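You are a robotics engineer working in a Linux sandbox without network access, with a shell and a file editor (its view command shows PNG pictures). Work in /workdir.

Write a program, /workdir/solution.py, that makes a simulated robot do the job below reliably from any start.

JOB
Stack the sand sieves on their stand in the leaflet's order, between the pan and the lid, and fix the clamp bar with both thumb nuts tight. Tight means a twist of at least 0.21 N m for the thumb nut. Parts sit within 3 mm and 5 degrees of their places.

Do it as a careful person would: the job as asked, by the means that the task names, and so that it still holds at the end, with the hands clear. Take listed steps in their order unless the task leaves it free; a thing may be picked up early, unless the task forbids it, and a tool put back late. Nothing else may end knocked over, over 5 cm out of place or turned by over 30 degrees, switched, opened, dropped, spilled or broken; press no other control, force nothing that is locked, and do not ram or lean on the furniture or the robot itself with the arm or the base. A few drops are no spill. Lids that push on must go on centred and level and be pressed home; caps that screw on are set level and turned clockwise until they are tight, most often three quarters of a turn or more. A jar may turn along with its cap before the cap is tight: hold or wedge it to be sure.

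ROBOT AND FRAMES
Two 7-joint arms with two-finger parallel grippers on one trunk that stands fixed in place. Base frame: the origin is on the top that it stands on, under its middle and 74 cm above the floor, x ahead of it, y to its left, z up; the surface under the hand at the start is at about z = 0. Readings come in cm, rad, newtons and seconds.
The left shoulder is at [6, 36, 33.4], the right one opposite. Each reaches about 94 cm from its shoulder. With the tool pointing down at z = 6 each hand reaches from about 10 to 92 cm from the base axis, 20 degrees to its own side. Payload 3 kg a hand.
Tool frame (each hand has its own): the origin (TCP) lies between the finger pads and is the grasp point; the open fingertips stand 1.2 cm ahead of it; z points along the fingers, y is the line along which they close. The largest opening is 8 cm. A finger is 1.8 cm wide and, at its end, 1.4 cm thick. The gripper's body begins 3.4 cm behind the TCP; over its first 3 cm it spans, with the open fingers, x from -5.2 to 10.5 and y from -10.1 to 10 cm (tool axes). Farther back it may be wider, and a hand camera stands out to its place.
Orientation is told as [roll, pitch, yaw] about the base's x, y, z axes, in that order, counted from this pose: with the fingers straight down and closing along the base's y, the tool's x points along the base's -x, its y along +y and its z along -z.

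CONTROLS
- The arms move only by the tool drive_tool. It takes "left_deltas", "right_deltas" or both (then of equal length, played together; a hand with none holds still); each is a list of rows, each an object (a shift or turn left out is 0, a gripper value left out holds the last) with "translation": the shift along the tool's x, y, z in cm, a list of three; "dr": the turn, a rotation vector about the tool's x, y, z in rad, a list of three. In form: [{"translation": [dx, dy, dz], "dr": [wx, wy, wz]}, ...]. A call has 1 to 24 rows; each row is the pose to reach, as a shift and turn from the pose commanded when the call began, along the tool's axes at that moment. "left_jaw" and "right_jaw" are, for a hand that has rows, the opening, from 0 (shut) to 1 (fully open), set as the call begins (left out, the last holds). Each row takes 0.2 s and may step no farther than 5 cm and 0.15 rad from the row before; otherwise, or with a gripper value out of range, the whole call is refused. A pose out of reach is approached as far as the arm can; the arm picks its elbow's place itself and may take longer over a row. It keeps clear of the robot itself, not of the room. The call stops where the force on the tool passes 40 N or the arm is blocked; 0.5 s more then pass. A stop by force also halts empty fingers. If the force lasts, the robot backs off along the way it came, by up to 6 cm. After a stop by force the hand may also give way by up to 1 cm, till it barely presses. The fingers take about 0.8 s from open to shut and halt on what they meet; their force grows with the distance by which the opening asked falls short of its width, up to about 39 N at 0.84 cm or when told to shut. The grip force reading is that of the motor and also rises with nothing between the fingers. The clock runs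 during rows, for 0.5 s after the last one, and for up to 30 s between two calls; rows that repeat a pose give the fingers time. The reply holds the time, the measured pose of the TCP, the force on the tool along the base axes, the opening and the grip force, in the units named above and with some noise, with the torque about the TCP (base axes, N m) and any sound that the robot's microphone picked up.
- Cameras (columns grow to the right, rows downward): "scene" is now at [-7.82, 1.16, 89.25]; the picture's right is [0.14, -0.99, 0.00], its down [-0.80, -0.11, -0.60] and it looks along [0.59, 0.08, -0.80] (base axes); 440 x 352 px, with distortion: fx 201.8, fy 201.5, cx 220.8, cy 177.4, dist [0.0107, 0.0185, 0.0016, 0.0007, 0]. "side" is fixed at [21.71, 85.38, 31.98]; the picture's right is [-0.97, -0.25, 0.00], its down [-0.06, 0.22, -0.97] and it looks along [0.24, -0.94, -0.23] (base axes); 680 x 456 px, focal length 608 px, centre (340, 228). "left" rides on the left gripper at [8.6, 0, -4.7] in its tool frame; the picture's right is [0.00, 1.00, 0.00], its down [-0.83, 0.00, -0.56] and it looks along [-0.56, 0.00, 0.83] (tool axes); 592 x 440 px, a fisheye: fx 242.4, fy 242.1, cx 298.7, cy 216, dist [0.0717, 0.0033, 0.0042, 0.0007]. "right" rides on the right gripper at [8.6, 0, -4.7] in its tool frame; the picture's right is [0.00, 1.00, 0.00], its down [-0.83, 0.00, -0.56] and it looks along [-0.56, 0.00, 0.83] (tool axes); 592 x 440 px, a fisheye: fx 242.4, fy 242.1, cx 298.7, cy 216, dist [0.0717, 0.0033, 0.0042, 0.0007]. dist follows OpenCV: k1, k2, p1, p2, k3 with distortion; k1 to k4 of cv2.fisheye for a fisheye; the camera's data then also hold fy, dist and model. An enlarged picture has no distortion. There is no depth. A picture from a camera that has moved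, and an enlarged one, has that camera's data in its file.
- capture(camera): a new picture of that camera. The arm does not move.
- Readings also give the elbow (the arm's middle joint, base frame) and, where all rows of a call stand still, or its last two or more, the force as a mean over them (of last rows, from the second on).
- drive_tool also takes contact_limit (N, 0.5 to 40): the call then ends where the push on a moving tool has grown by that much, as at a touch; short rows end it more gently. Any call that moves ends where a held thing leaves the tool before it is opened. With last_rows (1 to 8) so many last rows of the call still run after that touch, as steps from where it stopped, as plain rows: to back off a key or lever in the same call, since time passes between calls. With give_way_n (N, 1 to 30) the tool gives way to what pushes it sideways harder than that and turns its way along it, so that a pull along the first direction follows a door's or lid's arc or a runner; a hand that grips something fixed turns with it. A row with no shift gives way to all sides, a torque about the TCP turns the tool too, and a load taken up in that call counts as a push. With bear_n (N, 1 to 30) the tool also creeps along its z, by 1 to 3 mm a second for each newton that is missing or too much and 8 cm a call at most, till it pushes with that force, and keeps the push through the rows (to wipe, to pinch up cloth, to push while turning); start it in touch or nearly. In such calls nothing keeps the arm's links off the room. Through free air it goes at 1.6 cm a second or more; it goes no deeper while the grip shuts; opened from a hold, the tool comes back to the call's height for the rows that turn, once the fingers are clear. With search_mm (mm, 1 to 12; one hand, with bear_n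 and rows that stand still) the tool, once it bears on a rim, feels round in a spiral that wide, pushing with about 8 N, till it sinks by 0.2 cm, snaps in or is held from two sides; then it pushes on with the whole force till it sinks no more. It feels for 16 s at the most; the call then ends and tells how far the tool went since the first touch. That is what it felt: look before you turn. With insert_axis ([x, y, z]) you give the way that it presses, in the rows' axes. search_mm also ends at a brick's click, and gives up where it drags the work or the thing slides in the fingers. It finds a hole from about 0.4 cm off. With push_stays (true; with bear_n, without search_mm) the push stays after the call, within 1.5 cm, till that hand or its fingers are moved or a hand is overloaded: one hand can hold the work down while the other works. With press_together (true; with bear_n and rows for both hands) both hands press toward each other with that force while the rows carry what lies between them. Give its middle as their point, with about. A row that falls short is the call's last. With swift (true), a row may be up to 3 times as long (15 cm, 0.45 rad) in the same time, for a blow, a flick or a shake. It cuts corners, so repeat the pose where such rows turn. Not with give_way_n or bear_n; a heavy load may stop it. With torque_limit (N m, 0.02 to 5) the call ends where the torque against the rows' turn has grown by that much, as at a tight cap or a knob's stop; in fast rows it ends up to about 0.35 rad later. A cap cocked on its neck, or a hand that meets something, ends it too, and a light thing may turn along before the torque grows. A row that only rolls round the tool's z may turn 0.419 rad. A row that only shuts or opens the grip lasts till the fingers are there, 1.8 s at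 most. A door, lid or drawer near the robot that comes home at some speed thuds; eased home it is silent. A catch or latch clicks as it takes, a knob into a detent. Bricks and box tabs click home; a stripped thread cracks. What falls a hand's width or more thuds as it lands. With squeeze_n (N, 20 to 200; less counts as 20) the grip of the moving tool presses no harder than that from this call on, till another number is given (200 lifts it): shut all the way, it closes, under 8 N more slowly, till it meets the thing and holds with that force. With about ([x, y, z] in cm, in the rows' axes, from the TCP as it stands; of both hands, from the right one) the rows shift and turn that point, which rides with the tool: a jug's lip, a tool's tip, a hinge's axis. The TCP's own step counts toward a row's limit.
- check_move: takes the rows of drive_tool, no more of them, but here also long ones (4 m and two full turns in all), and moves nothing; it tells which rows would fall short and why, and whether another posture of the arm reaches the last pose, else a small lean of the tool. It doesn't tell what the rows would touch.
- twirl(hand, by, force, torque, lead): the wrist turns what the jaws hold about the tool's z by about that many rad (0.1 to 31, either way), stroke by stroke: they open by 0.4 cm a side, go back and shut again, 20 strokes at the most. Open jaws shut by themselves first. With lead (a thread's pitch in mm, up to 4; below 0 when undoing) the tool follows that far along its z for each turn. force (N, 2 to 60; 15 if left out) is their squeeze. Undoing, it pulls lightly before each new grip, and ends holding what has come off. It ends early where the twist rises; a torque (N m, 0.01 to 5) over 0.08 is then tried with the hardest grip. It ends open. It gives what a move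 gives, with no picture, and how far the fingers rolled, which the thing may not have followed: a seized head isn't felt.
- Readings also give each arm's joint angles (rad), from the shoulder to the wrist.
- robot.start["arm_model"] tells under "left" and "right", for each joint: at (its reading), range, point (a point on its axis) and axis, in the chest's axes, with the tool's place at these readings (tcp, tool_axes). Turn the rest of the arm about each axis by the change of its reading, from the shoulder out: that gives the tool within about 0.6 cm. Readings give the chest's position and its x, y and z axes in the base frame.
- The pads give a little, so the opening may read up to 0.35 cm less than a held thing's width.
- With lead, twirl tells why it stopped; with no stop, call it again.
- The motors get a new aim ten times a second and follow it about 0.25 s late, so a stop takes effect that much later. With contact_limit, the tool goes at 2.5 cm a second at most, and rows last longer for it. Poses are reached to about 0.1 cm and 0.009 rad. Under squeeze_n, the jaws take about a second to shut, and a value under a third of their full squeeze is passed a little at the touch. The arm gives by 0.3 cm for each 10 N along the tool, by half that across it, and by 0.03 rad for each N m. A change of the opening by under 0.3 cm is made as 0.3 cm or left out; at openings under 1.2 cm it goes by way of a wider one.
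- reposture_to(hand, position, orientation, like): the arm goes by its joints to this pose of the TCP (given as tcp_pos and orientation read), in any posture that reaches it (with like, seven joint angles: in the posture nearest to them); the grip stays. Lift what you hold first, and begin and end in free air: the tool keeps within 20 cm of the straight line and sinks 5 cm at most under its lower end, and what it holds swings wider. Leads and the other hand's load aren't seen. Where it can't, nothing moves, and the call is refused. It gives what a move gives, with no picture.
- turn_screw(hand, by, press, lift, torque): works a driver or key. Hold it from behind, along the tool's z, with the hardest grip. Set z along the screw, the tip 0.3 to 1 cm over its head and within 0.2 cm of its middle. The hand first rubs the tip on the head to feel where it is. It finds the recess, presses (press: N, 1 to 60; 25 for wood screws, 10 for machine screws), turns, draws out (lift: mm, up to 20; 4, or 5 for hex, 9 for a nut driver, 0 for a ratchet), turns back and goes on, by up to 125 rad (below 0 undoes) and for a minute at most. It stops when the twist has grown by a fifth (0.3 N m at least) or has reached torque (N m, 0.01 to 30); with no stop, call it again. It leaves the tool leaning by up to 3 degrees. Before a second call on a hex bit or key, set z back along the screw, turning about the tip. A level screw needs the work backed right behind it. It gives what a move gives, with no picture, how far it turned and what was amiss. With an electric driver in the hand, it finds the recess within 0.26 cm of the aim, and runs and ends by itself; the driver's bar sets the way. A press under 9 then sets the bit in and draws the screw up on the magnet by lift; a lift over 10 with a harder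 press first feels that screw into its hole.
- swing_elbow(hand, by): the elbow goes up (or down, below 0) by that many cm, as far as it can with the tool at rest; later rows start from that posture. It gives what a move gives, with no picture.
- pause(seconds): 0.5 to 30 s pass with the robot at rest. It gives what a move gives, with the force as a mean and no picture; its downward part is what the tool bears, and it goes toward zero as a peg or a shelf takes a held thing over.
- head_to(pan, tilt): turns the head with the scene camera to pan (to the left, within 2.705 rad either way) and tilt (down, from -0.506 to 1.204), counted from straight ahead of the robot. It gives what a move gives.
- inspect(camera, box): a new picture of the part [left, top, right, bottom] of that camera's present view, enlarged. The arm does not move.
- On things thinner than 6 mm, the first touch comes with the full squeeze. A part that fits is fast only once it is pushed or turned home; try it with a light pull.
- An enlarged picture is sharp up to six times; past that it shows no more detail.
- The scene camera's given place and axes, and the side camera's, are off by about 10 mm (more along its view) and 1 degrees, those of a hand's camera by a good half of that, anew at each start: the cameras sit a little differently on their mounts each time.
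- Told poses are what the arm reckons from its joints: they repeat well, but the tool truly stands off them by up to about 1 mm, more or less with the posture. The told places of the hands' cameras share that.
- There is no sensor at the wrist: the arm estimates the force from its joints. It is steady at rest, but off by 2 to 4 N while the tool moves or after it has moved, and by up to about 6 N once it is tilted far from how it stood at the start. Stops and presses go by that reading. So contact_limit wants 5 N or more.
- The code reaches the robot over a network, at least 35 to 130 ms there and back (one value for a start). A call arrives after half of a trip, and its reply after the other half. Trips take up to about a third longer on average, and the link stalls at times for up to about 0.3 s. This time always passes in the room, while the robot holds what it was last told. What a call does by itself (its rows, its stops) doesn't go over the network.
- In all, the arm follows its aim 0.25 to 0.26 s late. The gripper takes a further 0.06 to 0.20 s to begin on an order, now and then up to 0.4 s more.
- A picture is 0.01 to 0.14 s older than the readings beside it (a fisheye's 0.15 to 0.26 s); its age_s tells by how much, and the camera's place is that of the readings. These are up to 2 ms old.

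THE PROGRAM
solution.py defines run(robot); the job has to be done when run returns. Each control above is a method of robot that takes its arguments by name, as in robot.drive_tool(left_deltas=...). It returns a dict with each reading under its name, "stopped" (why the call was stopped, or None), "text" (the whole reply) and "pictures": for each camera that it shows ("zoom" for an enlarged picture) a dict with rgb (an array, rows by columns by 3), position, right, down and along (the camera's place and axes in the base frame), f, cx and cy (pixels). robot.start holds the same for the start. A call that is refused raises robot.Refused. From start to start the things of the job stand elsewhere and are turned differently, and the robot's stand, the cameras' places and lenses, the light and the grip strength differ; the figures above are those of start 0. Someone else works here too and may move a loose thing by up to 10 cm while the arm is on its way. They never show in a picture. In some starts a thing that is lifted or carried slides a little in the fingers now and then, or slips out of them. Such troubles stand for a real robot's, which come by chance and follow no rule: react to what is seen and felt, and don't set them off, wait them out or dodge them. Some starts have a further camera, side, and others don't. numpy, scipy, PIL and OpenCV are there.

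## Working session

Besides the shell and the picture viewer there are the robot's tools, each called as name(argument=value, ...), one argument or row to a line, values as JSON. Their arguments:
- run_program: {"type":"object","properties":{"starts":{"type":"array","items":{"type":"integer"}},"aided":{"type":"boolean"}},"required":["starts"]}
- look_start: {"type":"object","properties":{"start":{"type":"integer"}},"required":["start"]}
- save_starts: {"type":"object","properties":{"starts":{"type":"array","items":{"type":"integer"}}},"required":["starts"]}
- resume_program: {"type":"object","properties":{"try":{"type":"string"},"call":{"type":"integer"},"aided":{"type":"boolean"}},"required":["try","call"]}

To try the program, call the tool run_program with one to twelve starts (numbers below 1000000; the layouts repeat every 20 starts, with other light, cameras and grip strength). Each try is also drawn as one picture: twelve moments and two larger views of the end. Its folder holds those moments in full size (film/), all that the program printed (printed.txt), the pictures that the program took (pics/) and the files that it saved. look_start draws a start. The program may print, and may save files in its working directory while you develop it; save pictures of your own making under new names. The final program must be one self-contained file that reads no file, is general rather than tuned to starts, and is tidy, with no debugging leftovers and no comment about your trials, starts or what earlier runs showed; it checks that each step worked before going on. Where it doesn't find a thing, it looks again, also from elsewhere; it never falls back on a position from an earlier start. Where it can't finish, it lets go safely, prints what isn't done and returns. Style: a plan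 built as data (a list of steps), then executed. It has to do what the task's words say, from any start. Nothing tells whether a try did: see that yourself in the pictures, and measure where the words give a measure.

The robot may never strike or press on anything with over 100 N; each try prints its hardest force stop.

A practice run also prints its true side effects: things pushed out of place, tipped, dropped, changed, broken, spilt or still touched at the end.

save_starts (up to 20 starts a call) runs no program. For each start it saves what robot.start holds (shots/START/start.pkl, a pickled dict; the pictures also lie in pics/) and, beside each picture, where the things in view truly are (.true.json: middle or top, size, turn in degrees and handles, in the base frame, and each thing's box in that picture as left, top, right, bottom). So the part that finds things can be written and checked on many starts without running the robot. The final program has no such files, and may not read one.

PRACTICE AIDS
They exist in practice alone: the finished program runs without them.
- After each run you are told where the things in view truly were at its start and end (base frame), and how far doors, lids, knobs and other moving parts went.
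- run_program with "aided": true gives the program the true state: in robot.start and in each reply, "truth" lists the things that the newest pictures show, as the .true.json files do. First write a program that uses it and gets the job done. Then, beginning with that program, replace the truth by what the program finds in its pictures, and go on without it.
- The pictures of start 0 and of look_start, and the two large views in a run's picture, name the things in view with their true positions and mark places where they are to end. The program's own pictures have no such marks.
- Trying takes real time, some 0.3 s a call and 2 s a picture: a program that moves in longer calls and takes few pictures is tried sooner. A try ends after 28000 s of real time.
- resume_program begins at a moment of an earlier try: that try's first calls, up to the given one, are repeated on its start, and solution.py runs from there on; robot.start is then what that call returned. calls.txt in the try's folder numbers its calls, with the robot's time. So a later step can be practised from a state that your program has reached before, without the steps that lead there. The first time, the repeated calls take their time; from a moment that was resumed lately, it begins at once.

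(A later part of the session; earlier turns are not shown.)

```bash
cd /workdir && wc -l src/*.py && ls dev runs | head -100 && cat dev/build.sh
```

```text
   93 src/a_base.py
  119 src/b_kit.py
  451 src/c_vision.py
  200 src/d_motion.py
  162 src/e_arm.py
  693 src/f_job.py
   51 src/g_plan.py
 1769 total
dev:
all.pkl
all_res.pkl
ba0.py
ba1.py
base.py
build.sh
fails.py
geo1.py
kin.py
logger.py
m.png
mkall.py
mkset.py
mont.py
mount_0L.npy
mount_0R.npy
mount_17L.npy
mount_17R.npy
mount_9L.npy
mount_9R.npy
p1.txt
p2.txt
res.pkl
set.pkl
src_b4
src_old
t_all.py
t_all_show.py
t_body.py
t_body2.py
t_body3.py
t_cal.py
t_cal2.py
t_cal3.py
t_cal4.py
t_case.py
t_det.py
t_drop0.py
t_drop1.py
t_drop2.py
t_drop3.py
t_drop4.py
t_geo.py
t_held.py
t_held2.py
t_hue.py
t_ik.py
t_lab.py
t_leaf.py
t_lid.py
t_nut.py
t_plan.py
t_plan2.py
t_prof.py
t_prof2.py
t_prof3.py
t_reach.py
t_res.py
t_set.py
t_show.py
t_stud.py
t_sv.py
t_wall.py
t_wall2.py
t_wall3.py
t_wall4.py
t_x.py
tab.py
trueposes.pkl
tumb.py
util.py
vis0.py
walls.png
walls2.png
walls3.png
x1.py
x2.py
x2s.py
x3.py
x4.py
x5.py

runs:
002_start1
003_start0
004_start0
005_start13
006_start13
007_start13
008_start0
008_start17
008_start9
009_start0
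009_start1
010_start0
010_start1
011_start1
012_start0
013_start0
#!/bin/bash
cd /workdir; cat src/*.py "$@" > solution.py; python3 -m py_compile solution.py && wc -l solution.py
```

```bash
cd /workdir && cat src/a_base.py src/b_kit.py
```

```text
"""Stacks the sand sieves in the leaflet's order and clamps them with the bar and both thumb nuts.

Lengths are in cm, angles in rad and forces in N. Poses are 4 x 4 matrices in the base frame.
A part's own frame has its origin in the middle of its top, with z up.
"""
from contextlib import suppress
from dataclasses import dataclass, replace
from itertools import product

import cv2
import numpy as np
from scipy.spatial.transform import Rotation

# ---------------------------------------------------------------- poses

UP = np.array([0.0, 0.0, 1.0])
FINGERS_DOWN = np.diag([-1.0, 1.0, -1.0])


class Trouble(Exception):
    """A step did not work out; the text tells what was seen or felt."""


class NoRoute(Trouble):
    """An arm can't get to a posture."""


def unit(vector):
    return np.asarray(vector, float) / np.linalg.norm(vector)


def wrap(angle, period=2 * np.pi):
    return (angle + period / 2) % period - period / 2


def turn(rotation_vector):
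    return cv2.Rodrigues(np.asarray(rotation_vector, float))[0]


def turn_between(first, second):
    """The rotation vector from one pose to another, in the first one's axes."""
    return Rotation.from_matrix(first[:3, :3].T @ second[:3, :3]).as_rotvec()


def pose(position=(0, 0, 0), axes=np.eye(3)):
    matrix = np.eye(4)
    matrix[:3, :3], matrix[:3, 3] = axes, position
    return matrix


def level(position, yaw=0.0):
    return pose(position, turn(UP * yaw))


def downward(position, heading, lean=0.0):
    """The tool pointing down, with its camera standing out towards the heading; a lean raises the camera."""
    return pose(position, turn(UP * (heading + np.pi)) @ FINGERS_DOWN @ turn([0, lean, 0]))


def swivel_of(in_hand):
    """The lean of the tool at which a part between its pads is upright."""
    return np.arctan2(in_hand[0, 2], -in_hand[2, 2])


def shifted(matrix, shift):
    return pose(matrix[:3, 3] + shift, matrix[:3, :3])


def at_height(matrix, z):
    return shifted(matrix, UP * (z - matrix[2, 3]))


def carry(matrix, points):
    return np.asarray(points, float) @ matrix[:3, :3].T + matrix[:3, 3]


def yaw_of(matrix):
    return np.arctan2(matrix[1, 0], matrix[0, 0])


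def tilt_of(matrix):
    return np.arccos(np.clip(matrix[2, 2], -1, 1))


def apart(first, second):
    """The horizontal distance between two poses."""
    return np.linalg.norm(first[:2, 3] - second[:2, 3])


def bearing(angle):
    return np.array([np.cos(angle), np.sin(angle), 0.0])


# ---------------------------------------------------------------- the kit

ROD_OFFSET, ROD_RADIUS, ROD_SHOULDER, STUD_TOP = 6.0, 0.7, 16.8, 19.2
STAND_TOP = 2.0
STAND_BORDER = [(x, y, 0) for x in np.linspace(-6.5, 6.5, 6) for y in (-3.2, 3.2)]     # 2 cm within its foot's edge
THREAD_PITCH = 0.125
LEAFLET_HALF, LEAFLET_TOP, LEAFLET_LEAN = 21.0, 26.5, np.radians(30)
LEAFLET_SIEVE_CELLS = [(5, 23.0), (15, 23.0), (-15, 14.2), (-5, 14.2), (5, 14.2)]
LABEL_HALF_ANGLE = 0.47
HUES = {"red": 0, "yellow": 48, "green": 138, "blue": 224, "purple": 274}
GREY = (0.33, 0.34, 0.33)
ON_FACE, ROUND_WALL, UP_WALL = range(3)     # how an edge runs; one round a wall shows from outside only


def circle(radius, z=0.0, x=0.0, count=48, bright=1, course=ON_FACE):
    """Edge points as rows of place, outward normal, contrast and course.

    The contrast is 1 where it is brighter within and -1 where it is darker; it lies between where that varies.
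    """
    outward = np.array([bearing(a) for a in np.arange(count) * 2 * np.pi / count])
    return np.c_[outward * radius + [x, 0, z], outward, np.tile([bright, course], (count, 1))]


def tangents(edges):
    return np.where(edges[:, [7]] == UP_WALL, UP, np.cross(UP, edges[:, 3:6]))


def oblong(half_x, y_low, y_high, z=0.0, bright=1):
    long_sides = [[x, y, z, 0, side, 0, bright, ON_FACE] for x in np.linspace(-half_x, half_x, 26)[1:-1]
                  for y, side in ((y_low, -1), (y_high, 1))]
    ends = [[side * half_x, y, z, side, 0, 0, bright, ON_FACE] for y in np.linspace(y_low, y_high, 8)[1:-1]
            for side in (-1, 1)]
    return np.array(long_sides + ends, float)


def drum(radius, top, bottom, bevel=0.06):
    """The outer edges of a bevelled cylinder, as they show from close by."""
    return np.vstack([circle(radius - bevel, top, bright=0)]
                     + [circle(radius, z, bright=0, course=ROUND_WALL) for z in (top - bevel, bottom + bevel)])


def rim(outer, inner, z=0.0):
    return np.vstack([circle(outer, z), circle(inner, z, bright=-1)])


RING = rim(3.2, 2.8, 2.68)
STAND_EDGES = np.vstack([RING, oblong(4.5, -4.6, -3.4, STAND_TOP)]
                        + [circle(0.9, 2.4, side * ROD_OFFSET, 24) for side in (-1, 1)])
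STUD_EDGES = circle(0.3, count=32, bright=0)


@dataclass(eq=False)
class Kind:
    name: str
    edges: np.ndarray           # by which it is found
    fine_edges: np.ndarray      # by which it is measured
    tint: tuple                 # weights of red, green and blue under which the edges stand out
    lying_top: float            # the height of its top as it lies on a board
    rise: float                 # what it adds to the stack's height
    radius: float
    grip_width: float
    grip_depth: float           # of the TCP under the part's top
    profile: list               # the corners of its section, as radius and height, from the top down
    colour: str = None
    half_length: float = 0.0    # of the middle line of a long part

    def height(self):
        return -min(z for _, z in self.profile)

    def spheres(self):
        return [(x, 0, 0.3, max(self.radius, 1.5)) for x in {-self.half_length, 0, self.half_length}]


def cup(name, tint, lying_top, wall, rise, grip_depth, foot=(), colour=None):
    fine_edges = np.vstack([drum(2.75, 0, -wall), circle(2.42, bright=-1)])
    profile = [(0, 0.25 - wall), (2.44, 0.25 - wall), (2.44, 0), (2.74, -0.04), (2.75, 0.02 - wall), *foot, (0, -wall)]
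    return Kind(name, rim(2.72, 2.42), fine_edges, tint, lying_top, rise, 2.75, 5.5, grip_depth, profile, colour)


SIEVE_TINTS = {"blue": (-0.45, -0.05, 0.9), "green": (-0.5, 0.9, -0.1), "yellow": (0.5, 0.55, -0.75),
               "purple": (0.3, -0.65, 0.75), "red": (0.95, -0.35, -0.3)}
SPIGOT = [(2.54, -2), (2.4, -2), (2.27, -2.64), (2.14, -2.64), (2.14, -2)]
SIEVES = {colour: cup(f"{colour} sieve", tint, 3.5, 2.0, 2.0, 0.45, SPIGOT, colour)
          for colour, tint in SIEVE_TINTS.items()}
PAN = cup("pan", GREY, 3.3, 2.4, 2.45, 0.2)
LID = Kind("lid", np.vstack([circle(2.72, -1.88, count=72, bright=0.7), circle(0.985, -0.22, count=24, bright=-1)]),
           np.vstack([drum(2.75, -1.8, -2.2), circle(0.9, -0.03, bright=-1)]), GREY, 3.7, 2.2, 2.75, 2.0, 0.2,
           [(0, 0), (0.99, -0.18), (0.99, -1.8), (2.74, -1.9), (2.75, -2.16), (2.4, -2.17), (2.27, -2.8), (0, -2.8)])
BAR_EDGES = np.vstack([oblong(7.58, -1.18, 1.18, bright=0)]
                      + [circle(0.48, 0, side * ROD_OFFSET, 28, -1) for side in (-1, 1)])
BAR = Kind("clamp bar", BAR_EDGES, BAR_EDGES, GREY, 2.9, 1.3, 1.2, 2.4, 0.1, [(1.2, 0), (1.2, -1.3)], half_length=6.6)
NUT = Kind("thumb nut", np.vstack([circle(1.44, count=40), circle(0.43, count=20, bright=-1)]),
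           np.vstack([drum(1.44, 0, -1.03, 0.05), circle(0.43, bright=-1)]), (0.7, 0.3, -0.7), 2.5, 1.6, 1.45, 2.85, 0.0,
           [(0.43, 0), (1.43, 0), (1.43, -1), (0.82, -1.03), (0.82, -1.6), (0.43, -1.6)], "yellow")


@dataclass(eq=False)
class Part:
    kind: Kind
    pose: np.ndarray
    label_seen: bool = False    # then the pose's y axis passes through a sieve's labels
    tumbled: bool = False       # it does not lie upright, and is taken by its waist
    in_hand: np.ndarray = None  # its pose in the tool's frame while it is held

    def width(self):
        return 2 * self.kind.radius if self.tumbled else self.kind.grip_width

    def waist(self):
        """The middle of its widest wall."""
        return carry(self.pose, UP * np.mean([z for r, z in self.kind.profile if r > self.kind.radius - 0.05]))

    def lowest(self):
        return self.pose[2, 3] + min(z * self.pose[2, 2] - r * np.sin(tilt_of(self.pose)) for r, z in self.kind.profile)

    def outline(self):
        """Points along its middle line; the part lies within its radius of them."""
        return carry(self.pose, [[x, 0, 0] for x in np.linspace(-1, 1, 9) * self.kind.half_length])
```

```bash
cd /workdir && cat src/c_vision.py
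```

```text
# ---------------------------------------------------------------- seeing

DISTINCT = 3.5
WIDE_REACHES, FINE_REACHES = (0.5, 0.35, 0.25, 0.15, 0.1, 0.08), (0.12, 0.08, 0.06, 0.06)
ATTITUDES = [turn(UP * 2.39996 * k) @ turn([0, np.arccos(1 - k / 150), 0]) for k in range(301)]    # upright to upside down


class View:
    """A picture with its camera. The mount corrects the camera's told place (3) and axes (3)."""

    def __init__(self, picture, mount=np.zeros(6)):
        left, _, right = np.linalg.svd(np.array([picture["right"], picture["down"], picture["along"]]).T)
        self.told = pose(picture["position"], left @ right)
        self.focal = np.array([picture["f"], picture.get("fy", picture["f"])])
        self.centre = np.array([picture["cx"], picture["cy"]])
        self.fisheye = picture["dist"] if picture.get("model") == "fisheye" else None
        self.image = cv2.GaussianBlur(picture["rgb"].astype(np.float32), (0, 0), 0.7)
        self.size = np.array(self.image.shape[1::-1])
        self.camera = None
        self.remount(mount)

    def remount(self, mount):
        self.camera = self.told @ pose(mount[:3], turn(mount[3:]))
        return self

    def project(self, points):
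        ray = (points - self.camera[:3, 3]) @ self.camera[:3, :3]
        if self.fisheye is None:
            return ray[..., :2] / np.maximum(ray[..., 2:], 0.1) * self.focal + self.centre
        side = np.hypot(ray[..., 0], ray[..., 1]) + 1e-9
        angle = np.arctan2(side, ray[..., 2])
        bent = angle * np.polyval([*self.fisheye[::-1], 1], angle ** 2)
        return ray[..., :2] * (bent / side)[..., None] * self.focal + self.centre

    def shows(self, pixels, border=3):
        inside = np.all((pixels > border) & (pixels < self.size - border), -1)
        if self.fisheye is not None:
            inside &= np.linalg.norm((pixels - self.centre) / self.focal, axis=-1) < 1.15
        return inside

    def sample(self, pixels):
        pixels = np.atleast_2d(np.clip(pixels, -9, 9999) - 0.5).astype(np.float32)
        grid = pixels if pixels.ndim == 3 else pixels[None]
        colours = cv2.remap(self.image, grid, None, cv2.INTER_LINEAR, borderMode=cv2.BORDER_REPLICATE)
        return colours.reshape(*pixels.shape[:-1], 3)

    def colours(self, points):
        return self.sample(self.project(points))

    def from_above(self, middle, half, z, cell):
        """The level plane at z as a picture (x down the rows, y along them), and what of it is in view."""
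        steps = np.arange(-round(half / cell), round(half / cell) + 1) * cell
        x, y = np.meshgrid(middle[0] + steps, middle[1] + steps, indexing="ij")
        pixels = self.project(np.dstack([x, y, np.full_like(x, z)]))
        return self.sample(pixels), self.shows(pixels), np.dstack([x, y])


def hue_and_saturation(colours):
    hsv = cv2.cvtColor(np.float32(colours).reshape(1, -1, 3) / 255, cv2.COLOR_RGB2HSV)
    return hsv[0, :, 0].reshape(np.shape(colours)[:-1]), hsv[0, :, 1].reshape(np.shape(colours)[:-1])


def hue_shares(colours, vivid):
    """For each of the named hues, the share of the colours that are vivid and nearest to it."""
    hue, saturation = hue_and_saturation(colours)
    nearest = np.argmin([np.abs(wrap(hue - named, 360)) for named in HUES.values()], 0)
    return {name: np.mean((nearest == number) & (saturation > vivid)) for number, name in enumerate(HUES)}


def hiding(posts):
    """A test for which points a view can't see for upright cylinders, each given as (x, y, radius, bottom, top)."""
    def hidden(view, points):
        sight = view.camera[:3, 3] - points
        behind = np.zeros(len(points), bool)
        for x, y, radius, bottom, top in posts:
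            nearest = np.sum(([x, y] - points[:, :2]) * sight[:, :2], 1) / np.sum(sight[:, :2] ** 2, 1)
            low, high = (np.clip((z - points[:, 2]) / sight[:, 2], 0, 1) for z in (bottom, top))
            passing = points[:, :2] + np.clip(nearest, low, high)[:, None] * sight[:, :2]
            behind |= (np.linalg.norm(passing - [x, y], axis=1) < radius) & (high > 0)
        return behind

    return hidden


class EdgeTrace:
    """The edges that a picture shows within reach of where a model expects them."""

    def __init__(self, view, edges, place, tint, reach, hidden=None):
        points, normals = carry(place, edges[:, :3]), edges[:, 3:6] @ place[:3, :3].T
        pixels = view.project(points)
        along = view.project(points + 0.01 * tangents(edges) @ place[:3, :3].T) - pixels
        across = np.c_[along[:, 1], -along[:, 0]] / (np.linalg.norm(along, axis=1)[:, None] + 1e-12)
        across *= np.sign(np.sum((view.project(points + 0.01 * normals) - pixels) * across, 1))[:, None]
        self.scale = np.median(np.linalg.norm(along, axis=1)) / 0.01
        span = int(np.clip(reach * self.scale, 2, 60))
        offsets = np.arange(-max(span, 14) - 1.5, max(span, 14) + 1.6, 0.5)
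        colours = view.sample(pixels[:, None] + offsets[None, :, None] * across[:, None])
        profile, change, offsets = colours @ np.float32(tint), colours[:, :-2] - colours[:, 2:], offsets[1:-1]
        drop = np.where(np.abs(edges[:, [6]]) < 1, np.abs(change).max(2), change @ np.float32(tint) * edges[:, [6]])
        peaks = (drop[:, 1:-1] >= drop[:, :-2]) & (drop[:, 1:-1] > drop[:, 2:]) & (np.abs(offsets[1:-1]) <= span + 0.5)
        best = np.argmax(peaks * drop[:, 1:-1] * np.exp(-(offsets[1:-1] / span) ** 2), 1) + 1
        before, peak, after = (drop[np.arange(len(best)), best + k] for k in (-1, 0, 1))
        between = np.clip(0.5 * (before - after) / np.minimum(before - 2 * peak + after, -1e-6), -1, 1)
        facing = (np.sum(normals * (view.camera[:3, 3] - points), 1) > 0) | (edges[:, 7] != ROUND_WALL)
        expected = facing & view.shows(pixels, span) & (True if hidden is None else ~hidden(view, points))
        found = expected & (peak > 0.8 + 0.015 * np.abs(profile).mean(1)) & peaks.any(1) & (np.abs(offsets[best]) <= span + 1)
        self.wanted = max(expected.sum(), min(0.5 * facing.sum(), 55))
        self.distinct = (peak > DISTINCT * np.median(np.abs(drop), 1))[found]
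        self.view, self.points, self.across = view, edges[found, :3], across[found]
        self.pixels = (pixels + (offsets[best] + between / 2)[:, None] * across)[found]

    def misses(self, place):
        """How far the model's edges lie off the picture's, in pixels."""
        return np.sum((self.view.project(carry(place, self.points)) - self.pixels) * self.across, 1)

    def agreement(self, place):
        """The share of the model's edges that lie on edges which stand out from the grain round them."""
        return np.sum(self.distinct & (np.abs(self.misses(place)) < max(0.7, 0.035 * self.scale))) / self.wanted


def settle(misses, values, spread, tolerance):
    """Robust least squares, drawn to zero values with the given spreads."""
    for _ in range(4):
        now = misses(values)
        slopes = np.array([(misses(values + 1e-5 * e) - now) / 1e-5 for e in np.eye(len(values))]).T
        weights = 1 / (tolerance ** 2 + now ** 2)
        normal = slopes.T @ (slopes * weights[:, None]) + np.diag(spread ** -2.0)
        values = values - np.linalg.solve(normal, slopes.T @ (weights * now) + values / spread ** 2)
    return values


def nudged(place, change):
    return pose(place[:3, 3] + change[:3], turn(change[3:]) @ place[:3, :3])


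def fit_views(sights, tint, guess, spread, reaches, hidden=None, axes=np.eye(3)):
    """The pose at which edges match their views, given as (view, edges), and the share of them that does.

    spread tells how far the pose may differ from the guess, along and about the axes.
    """
    def moved(change):
        return nudged(guess, np.r_[axes @ change[:3], axes @ change[3:]])

    def misses(change):
        return np.concatenate([trace.misses(moved(change)) for trace in traces])

    spread, change = np.maximum(spread, 1e-5), np.zeros(6)
    for reach in reaches:
        traces = [EdgeTrace(view, edges, moved(change), tint, reach, hidden) for view, edges in sights]
        change = settle(misses, change, spread, max(0.5, 0.2 * reach * traces[0].scale))
    return moved(change), np.mean([trace.agreement(moved(change)) for trace in traces])


def fit(view, edges, *how):
    return fit_views([(view, edges)], *how)


def spot(view, edges, tint, middle, half, z, yaws=(0.0,), count=1, cell=0.1):
    """The best matches of a level model with its origin at z, in a square: (score, pose), best first."""
    edges = edges[edges[:, 6] != 0]
    margin = int(np.linalg.norm(edges[:, :2], axis=1).max() / cell) + 2
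    scores = 0
    for height in np.unique(edges[:, 2]):
        colours, shown, places = view.from_above(middle, half + margin * cell, z + height, cell)
        shade = cv2.GaussianBlur(colours @ np.float32(tint), (0, 0), 0.8)
        slopes = np.array(np.gradient(shade))
        slopes *= shown / (np.hypot(*slopes) + 0.7 + 0.025 * colours.mean(2))
        layer = []
        for yaw in yaws:
            rows, turned = edges[edges[:, 2] == height], turn(UP * yaw)[:2, :2].T
            kernel = np.zeros((2 * margin + 1, 2 * margin + 1, 2), np.float32)
            cells = np.round(rows[:, :2] @ turned / cell).astype(int) + margin
            np.add.at(kernel, tuple(cells.T), -rows[:, [6]] * rows[:, 3:5] @ turned)
            layer.append(sum(cv2.filter2D(np.float32(slopes[k]), -1, kernel[..., k]) for k in (0, 1)))
        scores = scores + np.array(layer)[:, margin:-margin, margin:-margin] / len(edges)
    best, places = scores.max(0), places[margin:-margin, margin:-margin]
    matches = []
    for _ in range(count):
        i, j = np.unravel_index(best.argmax(), best.shape)
        matches.append((best[i, j], level([*places[i, j], z], yaws[scores[:, i, j].argmax()])))
        best[np.linalg.norm(places - places[i, j], axis=2) < 2.0] = -1
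    return matches


def looks_like(view, kind, place, vivid=0.3):
    """Whether the colours at a pose are those of this kind of part. Glare may pale a level face, so walls count too."""
    def colours(*rings):
        return view.colours(carry(place, np.vstack([circle(*ring)[:, :3] for ring in rings])))

    def median(*ring):
        return np.median(colours(ring), 0)

    if kind is BAR:
        face = np.median(view.colours(carry(place, oblong(5, -0.6, 0.6)[:, :3])), 0)
        return np.ptp(face) < 12 + 0.15 * face.max() and face.max() < 170
    if kind is LID and unit(view.camera[:3, 3] - place[:3, 3]) @ place[:3, 2] > 0.3:
        disc = median(2.3, -1.85)
        return hue_and_saturation(disc)[1] < 0.4 and median(0.5, -0.3).mean() < 0.65 * disc.mean()
    if kind is LID:
        return hue_and_saturation(median(2.6, -2.1))[1] < 0.3
    if kind is PAN:
        return (hue_and_saturation(median(2.57))[1] < 0.4
                and not any(looks_like(view, sieve, place, 0.4) for sieve in SIEVES.values()))
    rings = [(0.95, -0.3)] if kind is NUT else [(2.57, -0.3), (2.42, -0.9), (2.75, -0.9)]
    return hue_shares(colours(*rings), vivid)[kind.colour] > 0.3


def candidates(view, kind, middle, half, z, count):
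    """Poses in a square where a part of this kind may lie, the likeliest first."""
    yaws = np.radians(np.arange(0, 180, 2)) if kind is BAR else (0.0,)
    matches = spot(view, kind.edges, kind.tint, middle, half, z, yaws, count, 0.1 if half < 8 else 0.15)
    return [place for score, place in matches if score > 0.12]


def hiding_part(kind, place, posts):
    knob = [(*place[:2, 3], 0.85, place[2, 3] - 2, place[2, 3] - 0.5)] if kind is LID else []
    return hiding([*posts, *knob])


def find_part(view, kind, guess, half, posts=()):
    """The pose of a part that lies within so many cm of the guess, or None."""
    spread = np.array([0.5, 0.5, 0.5, 0.04, 0.04, 0.05 if kind is BAR else 0])
    guesses, fits = [guess], []
    for place in candidates(view, kind, guess[:2, 3], half, guess[2, 3], 3):
        yaw = wrap(yaw_of(place) - yaw_of(guess), np.pi) if kind is BAR else 0
        guesses.append(level(place[:3, 3], yaw_of(guess) + yaw))
    for place in guesses:
        hidden = hiding_part(kind, place, posts)
        rough = fit(view, kind.edges, kind.tint, place, spread, WIDE_REACHES, hidden)[0]
        fits += [fit(view, kind.fine_edges, kind.tint, rough, spread, FINE_REACHES, hidden),
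                 fit(view, kind.fine_edges, kind.tint, place, spread, WIDE_REACHES, hidden)]
    fits = [(place, agreement) for place, agreement in fits if agreement > (0.65 if kind is BAR else 0.45)
            and abs((place - guess)[2, 3]) < 1.2 and looks_like(view, kind, place)]
    say('  find', kind.name, '%.2f' % max([a for _, a in fits] + [0]))
    return max(fits, key=lambda match: match[1], default=[None])[0]


def find_held(view, kind, tool, in_hand, posts):
    """The pose of a part between the pads, where it may have slid or swivelled, or None."""
    spread = np.array([0.5, 0.1, 0.5, 0.003, 0.1, 0.01 if kind is BAR else 0])

    def match(x, z, pitch, reaches):
        guess = tool @ pose([x, 0, z], turn([0, pitch, 0])) @ in_hand
        return fit(view, kind.fine_edges, kind.tint, guess, spread, reaches, hiding_part(kind, guess, posts), tool[:3, :3])

    place, agreement = match(0, 0, 0, FINE_REACHES)
    if agreement < 0.7:
        slides = product((-0.6, -0.3, 0, 0.3, 0.6), (0, 0.3, 0.6, 0.9), (-0.15, 0, 0.15))
        slid = max((match(*slide, (0.25, *FINE_REACHES)) for slide in slides), key=lambda m: m[1])
        place, agreement = slid if slid[1] > agreement + 0.08 else (place, agreement)
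    say('  held', kind.name, '%.2f' % agreement)
    return place if agreement > 0.35 else None


def shown_edges(view, kind, place):
    """The edges of a round part in any attitude, but for those that it hides from the view itself."""
    eye, spacing = carry(np.linalg.inv(place), view.camera[:3, 3]), kind.radius / 8
    rows = [circle(radius, z, count=int(2 * np.pi * radius / spacing), bright=0) for radius, z in kind.profile if radius]
    for upper, lower in zip(kind.profile, kind.profile[1:]):
        wall = np.linspace(upper, lower, max(0, int((upper[1] - lower[1]) / spacing)) + 2)[1:-1]
        for (radius, z), side in product(wall[wall[:, 0] < np.hypot(*eye[:2])], (-1, 1)):
            outward = bearing(np.arctan2(eye[1], eye[0]) + side * np.arccos(radius / np.hypot(*eye[:2])))
            rows.append([*(radius * outward + z * UP), *outward, 0, UP_WALL])
    edges = np.vstack(rows)
    section = cv2.fillPoly(np.zeros((300, 300), np.uint8), [np.int32(np.array(kind.profile) * [50, -50] + 100)], 1)
    rays = edges[:, None, :3] + np.arange(0.05, 6, 0.1)[:, None] * (eye - edges[:, None, :3]) / np.linalg.norm(eye)
    cells = np.clip(np.int32([100.5 - 50 * rays[..., 2], 101.5 + 50 * np.hypot(rays[..., 0], rays[..., 1])]), 0, 299)
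    return edges[~cv2.erode(section, np.ones((3, 3)))[tuple(cells)].any(1)]


def centred(kind, middle, attitude):
    return pose(middle, ATTITUDES[attitude]) @ pose(UP * kind.height() / 2)


def spot_tumbled(view, kind, middle, half):
    """How well a round part matches in each attitude and at each place in a level square, and those places."""
    def doubled(directions):
        """Directions at twice their angles, so that an edge is the same whichever side is the brighter."""
        return np.float32(np.stack([directions[0] ** 2 - directions[1] ** 2, 2 * directions[0] * directions[1]], -1))

    cell, margin, eye = kind.radius / 18, 36, view.camera[:3, 3]
    colours, shown, places = view.from_above(middle, half + margin * cell, middle[2], cell)
    slopes = np.array(np.gradient(cv2.GaussianBlur(colours, (0, 0), 0.7), axis=(0, 1)))
    weights = shown / (np.sum(slopes ** 2, (0, 3)) + 3 * (0.7 + 0.025 * colours.mean(2)) ** 2)
    grain, scores = np.float32(doubled(slopes).sum(2) * weights[..., None]), []
    for attitude in range(len(ATTITUDES)):
        place = centred(kind, middle, attitude)
        edges = shown_edges(view, kind, place)
        sights = [carry(place, edges[:, :3] + step * tangents(edges)) - eye for step in (0, 0.01)]
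        here, further = ((eye - middle + sight * (middle - eye)[2] / sight[:, [2]])[:, :2].T for sight in sights)
        kernel = np.zeros((2 * margin + 1, 2 * margin + 1, 2), np.float32)
        np.add.at(kernel, tuple(np.clip(np.round(here / cell).astype(int) + margin, 0, 2 * margin)),
                  -doubled(further - here) / np.hypot(*(further - here))[:, None])
        kernel = cv2.GaussianBlur(kernel, (0, 0), 0.8)
        scores.append(cv2.matchTemplate(grain, kernel / np.linalg.norm(kernel), cv2.TM_CCORR).ravel())
    places = places[margin:-margin, margin:-margin].reshape(-1, 2)
    return np.array(scores), np.c_[places, np.full(len(places), middle[2])]


def tumbled_candidates(view, kind, middle):
    """Poses round a place where a round part may lie in any attitude, the likeliest first."""
    matches = []
    for x, y in product(range(-21, 22, 14), repeat=2):
        scores, places = spot_tumbled(view, kind, np.array([middle[0] + x, middle[1] + y, 0.5 + 0.6 * kind.radius]), 7)
        for _ in range(5):
            attitude, number = np.unravel_index(scores.argmax(), scores.shape)
            place = centred(kind, places[number], attitude)
            matches.append((scores.max() * sum(int(looks_like(view, kind, place, vivid)) for vivid in (0.15, 0.6)), place))
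            scores[:, np.linalg.norm(places - places[number], axis=1) < kind.radius] = 0
    return [place for score, place in sorted(matches, key=lambda match: -match[0]) if score > 9]


def fit_tumbled(views, kind, place, posts):
    """The pose of a round part near a guess, the share of its edges that match, and a score among such poses."""
    hidden = hiding(posts)
    for reaches in ((0.2, 0.15, 0.12), (0.12, 0.1, 0.1)):
        sights = [(view, shown_edges(view, kind, place)) for view in views]
        place = fit_views(sights, kind.tint, place, np.repeat([0.3, 0.1], 3), reaches, hidden)[0]
    share = np.mean([fit(*sight, kind.tint, place, np.repeat([0.1, 0.01], 3), (0.08, 0.06), hidden)[1] for sight in sights])
    return place, share, (share - 0.3) * sum(len(edges) for _, edges in sights)


def find_tumbled(views, kind, guess, half, posts):
    """The pose of a round part in any attitude within so many cm of the guess, or None."""
    middle = carry(guess, -UP * kind.height() / 2)
    scores, places = zip(*[spot_tumbled(view, kind, middle, half) for view in views])
    ranks, fits = np.argsort(-sum(score.max(1) for score in scores)), []
    for attitude in [0, len(ranks) - 1, *ranks[ranks < len(ranks) / 2][:8], *ranks[ranks > len(ranks) / 2][:8]]:
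        sightings = [(view.camera[:3, 3], places[0][score[attitude].argmax()]) for view, score in zip(views, scores)]
        fits.append(fit_tumbled(views, kind, centred(kind, crossing(sightings, middle[2]), attitude), posts))
    place, share, _ = max(fits, key=lambda match: match[2])
    say('  tumbled', kind.name, len(views), '%.2f' % share, place[:3, 3], '%.0f' % np.degrees(tilt_of(place)))
    like = all(looks_like(view, kind, place) for view in views)
    return place if like and share > (0.3 if kind in SIEVES.values() else 0.5) else None


def rod_posts(stand):
    return [(*carry(stand, [side * ROD_OFFSET, 0, 0])[:2], ROD_RADIUS + 0.08, 0, STUD_TOP) for side in (-1, 1)]


def fit_stand(view, guess, posts, rise, reaches):
    return fit(view, STAND_EDGES, GREY, guess, np.array([0.5, 0.5, rise, 0, 0, 0.05]), reaches,
               hiding([*posts, *rod_posts(guess)]))


def find_stand(view, middle, half, stack_top=0.0):
    """The stand's pose (x along its rods) and the share of its edges that match."""
    def contrast(place):
        sides = [view.colours(carry(place, STAND_EDGES[:, :3] + k * STAND_EDGES[:, 3:6] * STAND_EDGES[:, [6]]))
                 for k in (-0.15, 0.15)]
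        return np.tanh(np.log((sides[0].sum(1) + 9) / (sides[1].sum(1) + 9))).mean()

    fits = []
    for _, ring in spot(view, RING[:48] if stack_top else RING, GREY, middle, half, 0.0, count=4, cell=0.12):
        stack = [(*ring[:2, 3], 2.8, 0, stack_top)] if stack_top else []
        ring = fit(view, RING, GREY, ring, np.array([0.5, 0.5, 0.01 if stack else 1, 0, 0, 0]), WIDE_REACHES, hiding(stack))[0]
        guess = max((level(ring[:3, 3], yaw) for yaw in np.radians(np.arange(0, 360, 2))), key=contrast)
        fits += [fit_stand(view, guess @ level((0, 0, 0), half_turn), stack, 0.5, WIDE_REACHES[1:]) for half_turn in (0, np.pi)]
    return max(fits, key=lambda match: match[1])


def find_stud(view, guess):
    """The middle of a stud's top near the guess and at its height, or None."""
    steps = np.arange(-4, 5) * 0.15
    fits = [fit(view, STUD_EDGES, GREY, level(guess + [x, y, 0]), np.array([0.3, 0.3, 0, 0, 0, 0]), FINE_REACHES)
            for x, y in product(steps, steps)]
    place, agreement = max(fits, key=lambda match: match[1])
    return place[:3, 3] if agreement > 0.72 else None


def crossing(sightings, height):
    """The point nearest to lines of sight, each given as (camera, point), that lies at about that height."""
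    normal, pull = np.diag([0, 0, 0.02]), UP * 0.02 * height
    for camera, point in sightings:
        across = np.eye(3) - np.outer(unit(point - camera), unit(point - camera))
        normal, pull = normal + across, pull + across @ point
    return np.linalg.solve(normal, pull)


def label_heading(view, place):
    """Where a sieve's two labels face (to within a half turn), and whether an end of one was in view."""
    towards = view.camera[:3, 3] - place[:3, 3]
    facing = np.arctan2(towards[1], towards[0])
    angles = facing + np.radians(np.arange(-56, 56.1, 0.5))
    wall = np.array([[place[:3, 3] + 2.76 * bearing(a) - UP * depth for a in angles]
                     for depth in np.linspace(0.6, 1.3, 8)])
    paper = 1 - np.percentile(hue_and_saturation(view.colours(wall))[1], 25, axis=0)
    steps = np.convolve(paper, np.r_[np.ones(7), 0, -np.ones(7)] / 7, "valid")
    headings = np.radians(np.arange(0, 180, 0.5))
    scores = sum(-side * np.interp(wrap(headings + side * LABEL_HALF_ANGLE - facing, np.pi), angles[7:-7] - facing,
                                   steps, 0, 0) for side in (-1, 1))
    seen = scores.max() > 0.25 and np.hypot(*towards[:2]) > PAN.radius + 0.2 * towards[2]
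    return (headings[scores.argmax()] if seen else facing + np.pi / 2), seen


def warmth(colours):
    """High for the table's wood, low for paper and walls."""
    return (colours[..., 0] - colours[..., 2]) / (colours.sum(-1) + 30)


def table_reach(view, outward, least):
    """How far the table reaches in a direction, told by where its colour ends; the least where that doesn't show."""
    out, along = np.meshgrid(np.arange(least - 1, 100, 0.5), np.arange(-20, 20.1, 1), indexing="ij")
    sideways = np.cross(UP, outward)
    pixels = view.project(out[..., None] * outward + (along + view.camera[:3, 3] @ sideways)[..., None] * sideways)
    warm, shown = warmth(view.sample(pixels)), view.shows(pixels)
    steps = np.sort((warm[:-4] - warm[4:]) * (shown[:-4] & shown[4:]), 1)[:, 13:].mean(1)
    return out[2 + steps.argmax(), 0] if steps.max() > 0.03 else least


def find_leaflet(view):
    """The middle of the leaflet's lower edge, with x pointing behind it, and how it stands out from the table."""
    cell, reach = 0.25, 100
    colours, shown, places = view.from_above((55, 0), 55, 0.2, cell)
    paper, wood = np.percentile(warmth(colours)[shown], [25, 90])
    warm = np.float32(np.clip((warmth(colours) - paper) / (wood - paper), 0, 1))
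    x, y = (np.mgrid[-reach:reach + 1, -reach:reach + 1] * cell)

    def mean(image, region):
        return cv2.filter2D(image, -1, np.float32(region / region.sum()), borderType=cv2.BORDER_CONSTANT)

    best = (None, -1.0)
    for yaw in np.radians(np.arange(-30, 30.1, 1)):
        behind, aside = x * np.cos(yaw) + y * np.sin(yaw), y * np.cos(yaw) - x * np.sin(yaw)
        strip, within = np.abs(behind - 0.4) < 0.4, np.abs(aside) < LEAFLET_HALF
        ends = [mean(warm, strip & (np.abs(side * aside - LEAFLET_HALF - 1) < 1))
                - mean(warm, strip & (np.abs(side * aside - LEAFLET_HALF + 1) < 1)) for side in (-1, 1)]
        front = mean(warm, within & (np.abs(behind + 0.4) < 0.4)) - mean(warm, within & strip)
        scores = (3 * np.min([front, *ends], 0) + front + sum(ends)) / 6 * (mean(np.float32(shown), strip) > 0.99)
        if scores.max() > best[1]:
            best = (level([*places[np.unravel_index(scores.argmax(), scores.shape)], 0], yaw), scores.max())
    return best


def on_leaflet(leaflet, to_right, upward):
    return carry(leaflet, np.stack([upward * np.sin(LEAFLET_LEAN), -to_right, upward * np.cos(LEAFLET_LEAN)], -1))


def read_leaflet(view, leaflet):
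    """The sieves' colours in the order of the leaflet's steps, or None where they can't be made out."""
    page = view.colours(on_leaflet(leaflet, *np.mgrid[-17:17:0.5, 12:25:0.5])).reshape(-1, 3)
    paper = np.median(page[page.sum(1) > np.median(page.sum(1))], 0)
    order, patch = [], np.mgrid[-2:2.01:0.1, -1.6:1.61:0.1]
    for to_right, upward in LEAFLET_SIEVE_CELLS:
        drawing = view.colours(on_leaflet(leaflet, to_right + patch[0], upward + patch[1]))
        shares = hue_shares(drawing * paper.mean() / paper, 0.3)
        order.append(max(shares, key=shares.get))
        if shares[order[-1]] < max(0.12, 0.6 * sum(shares.values())):
            return None
    return order if len(set(order)) == len(SIEVES) else None
```

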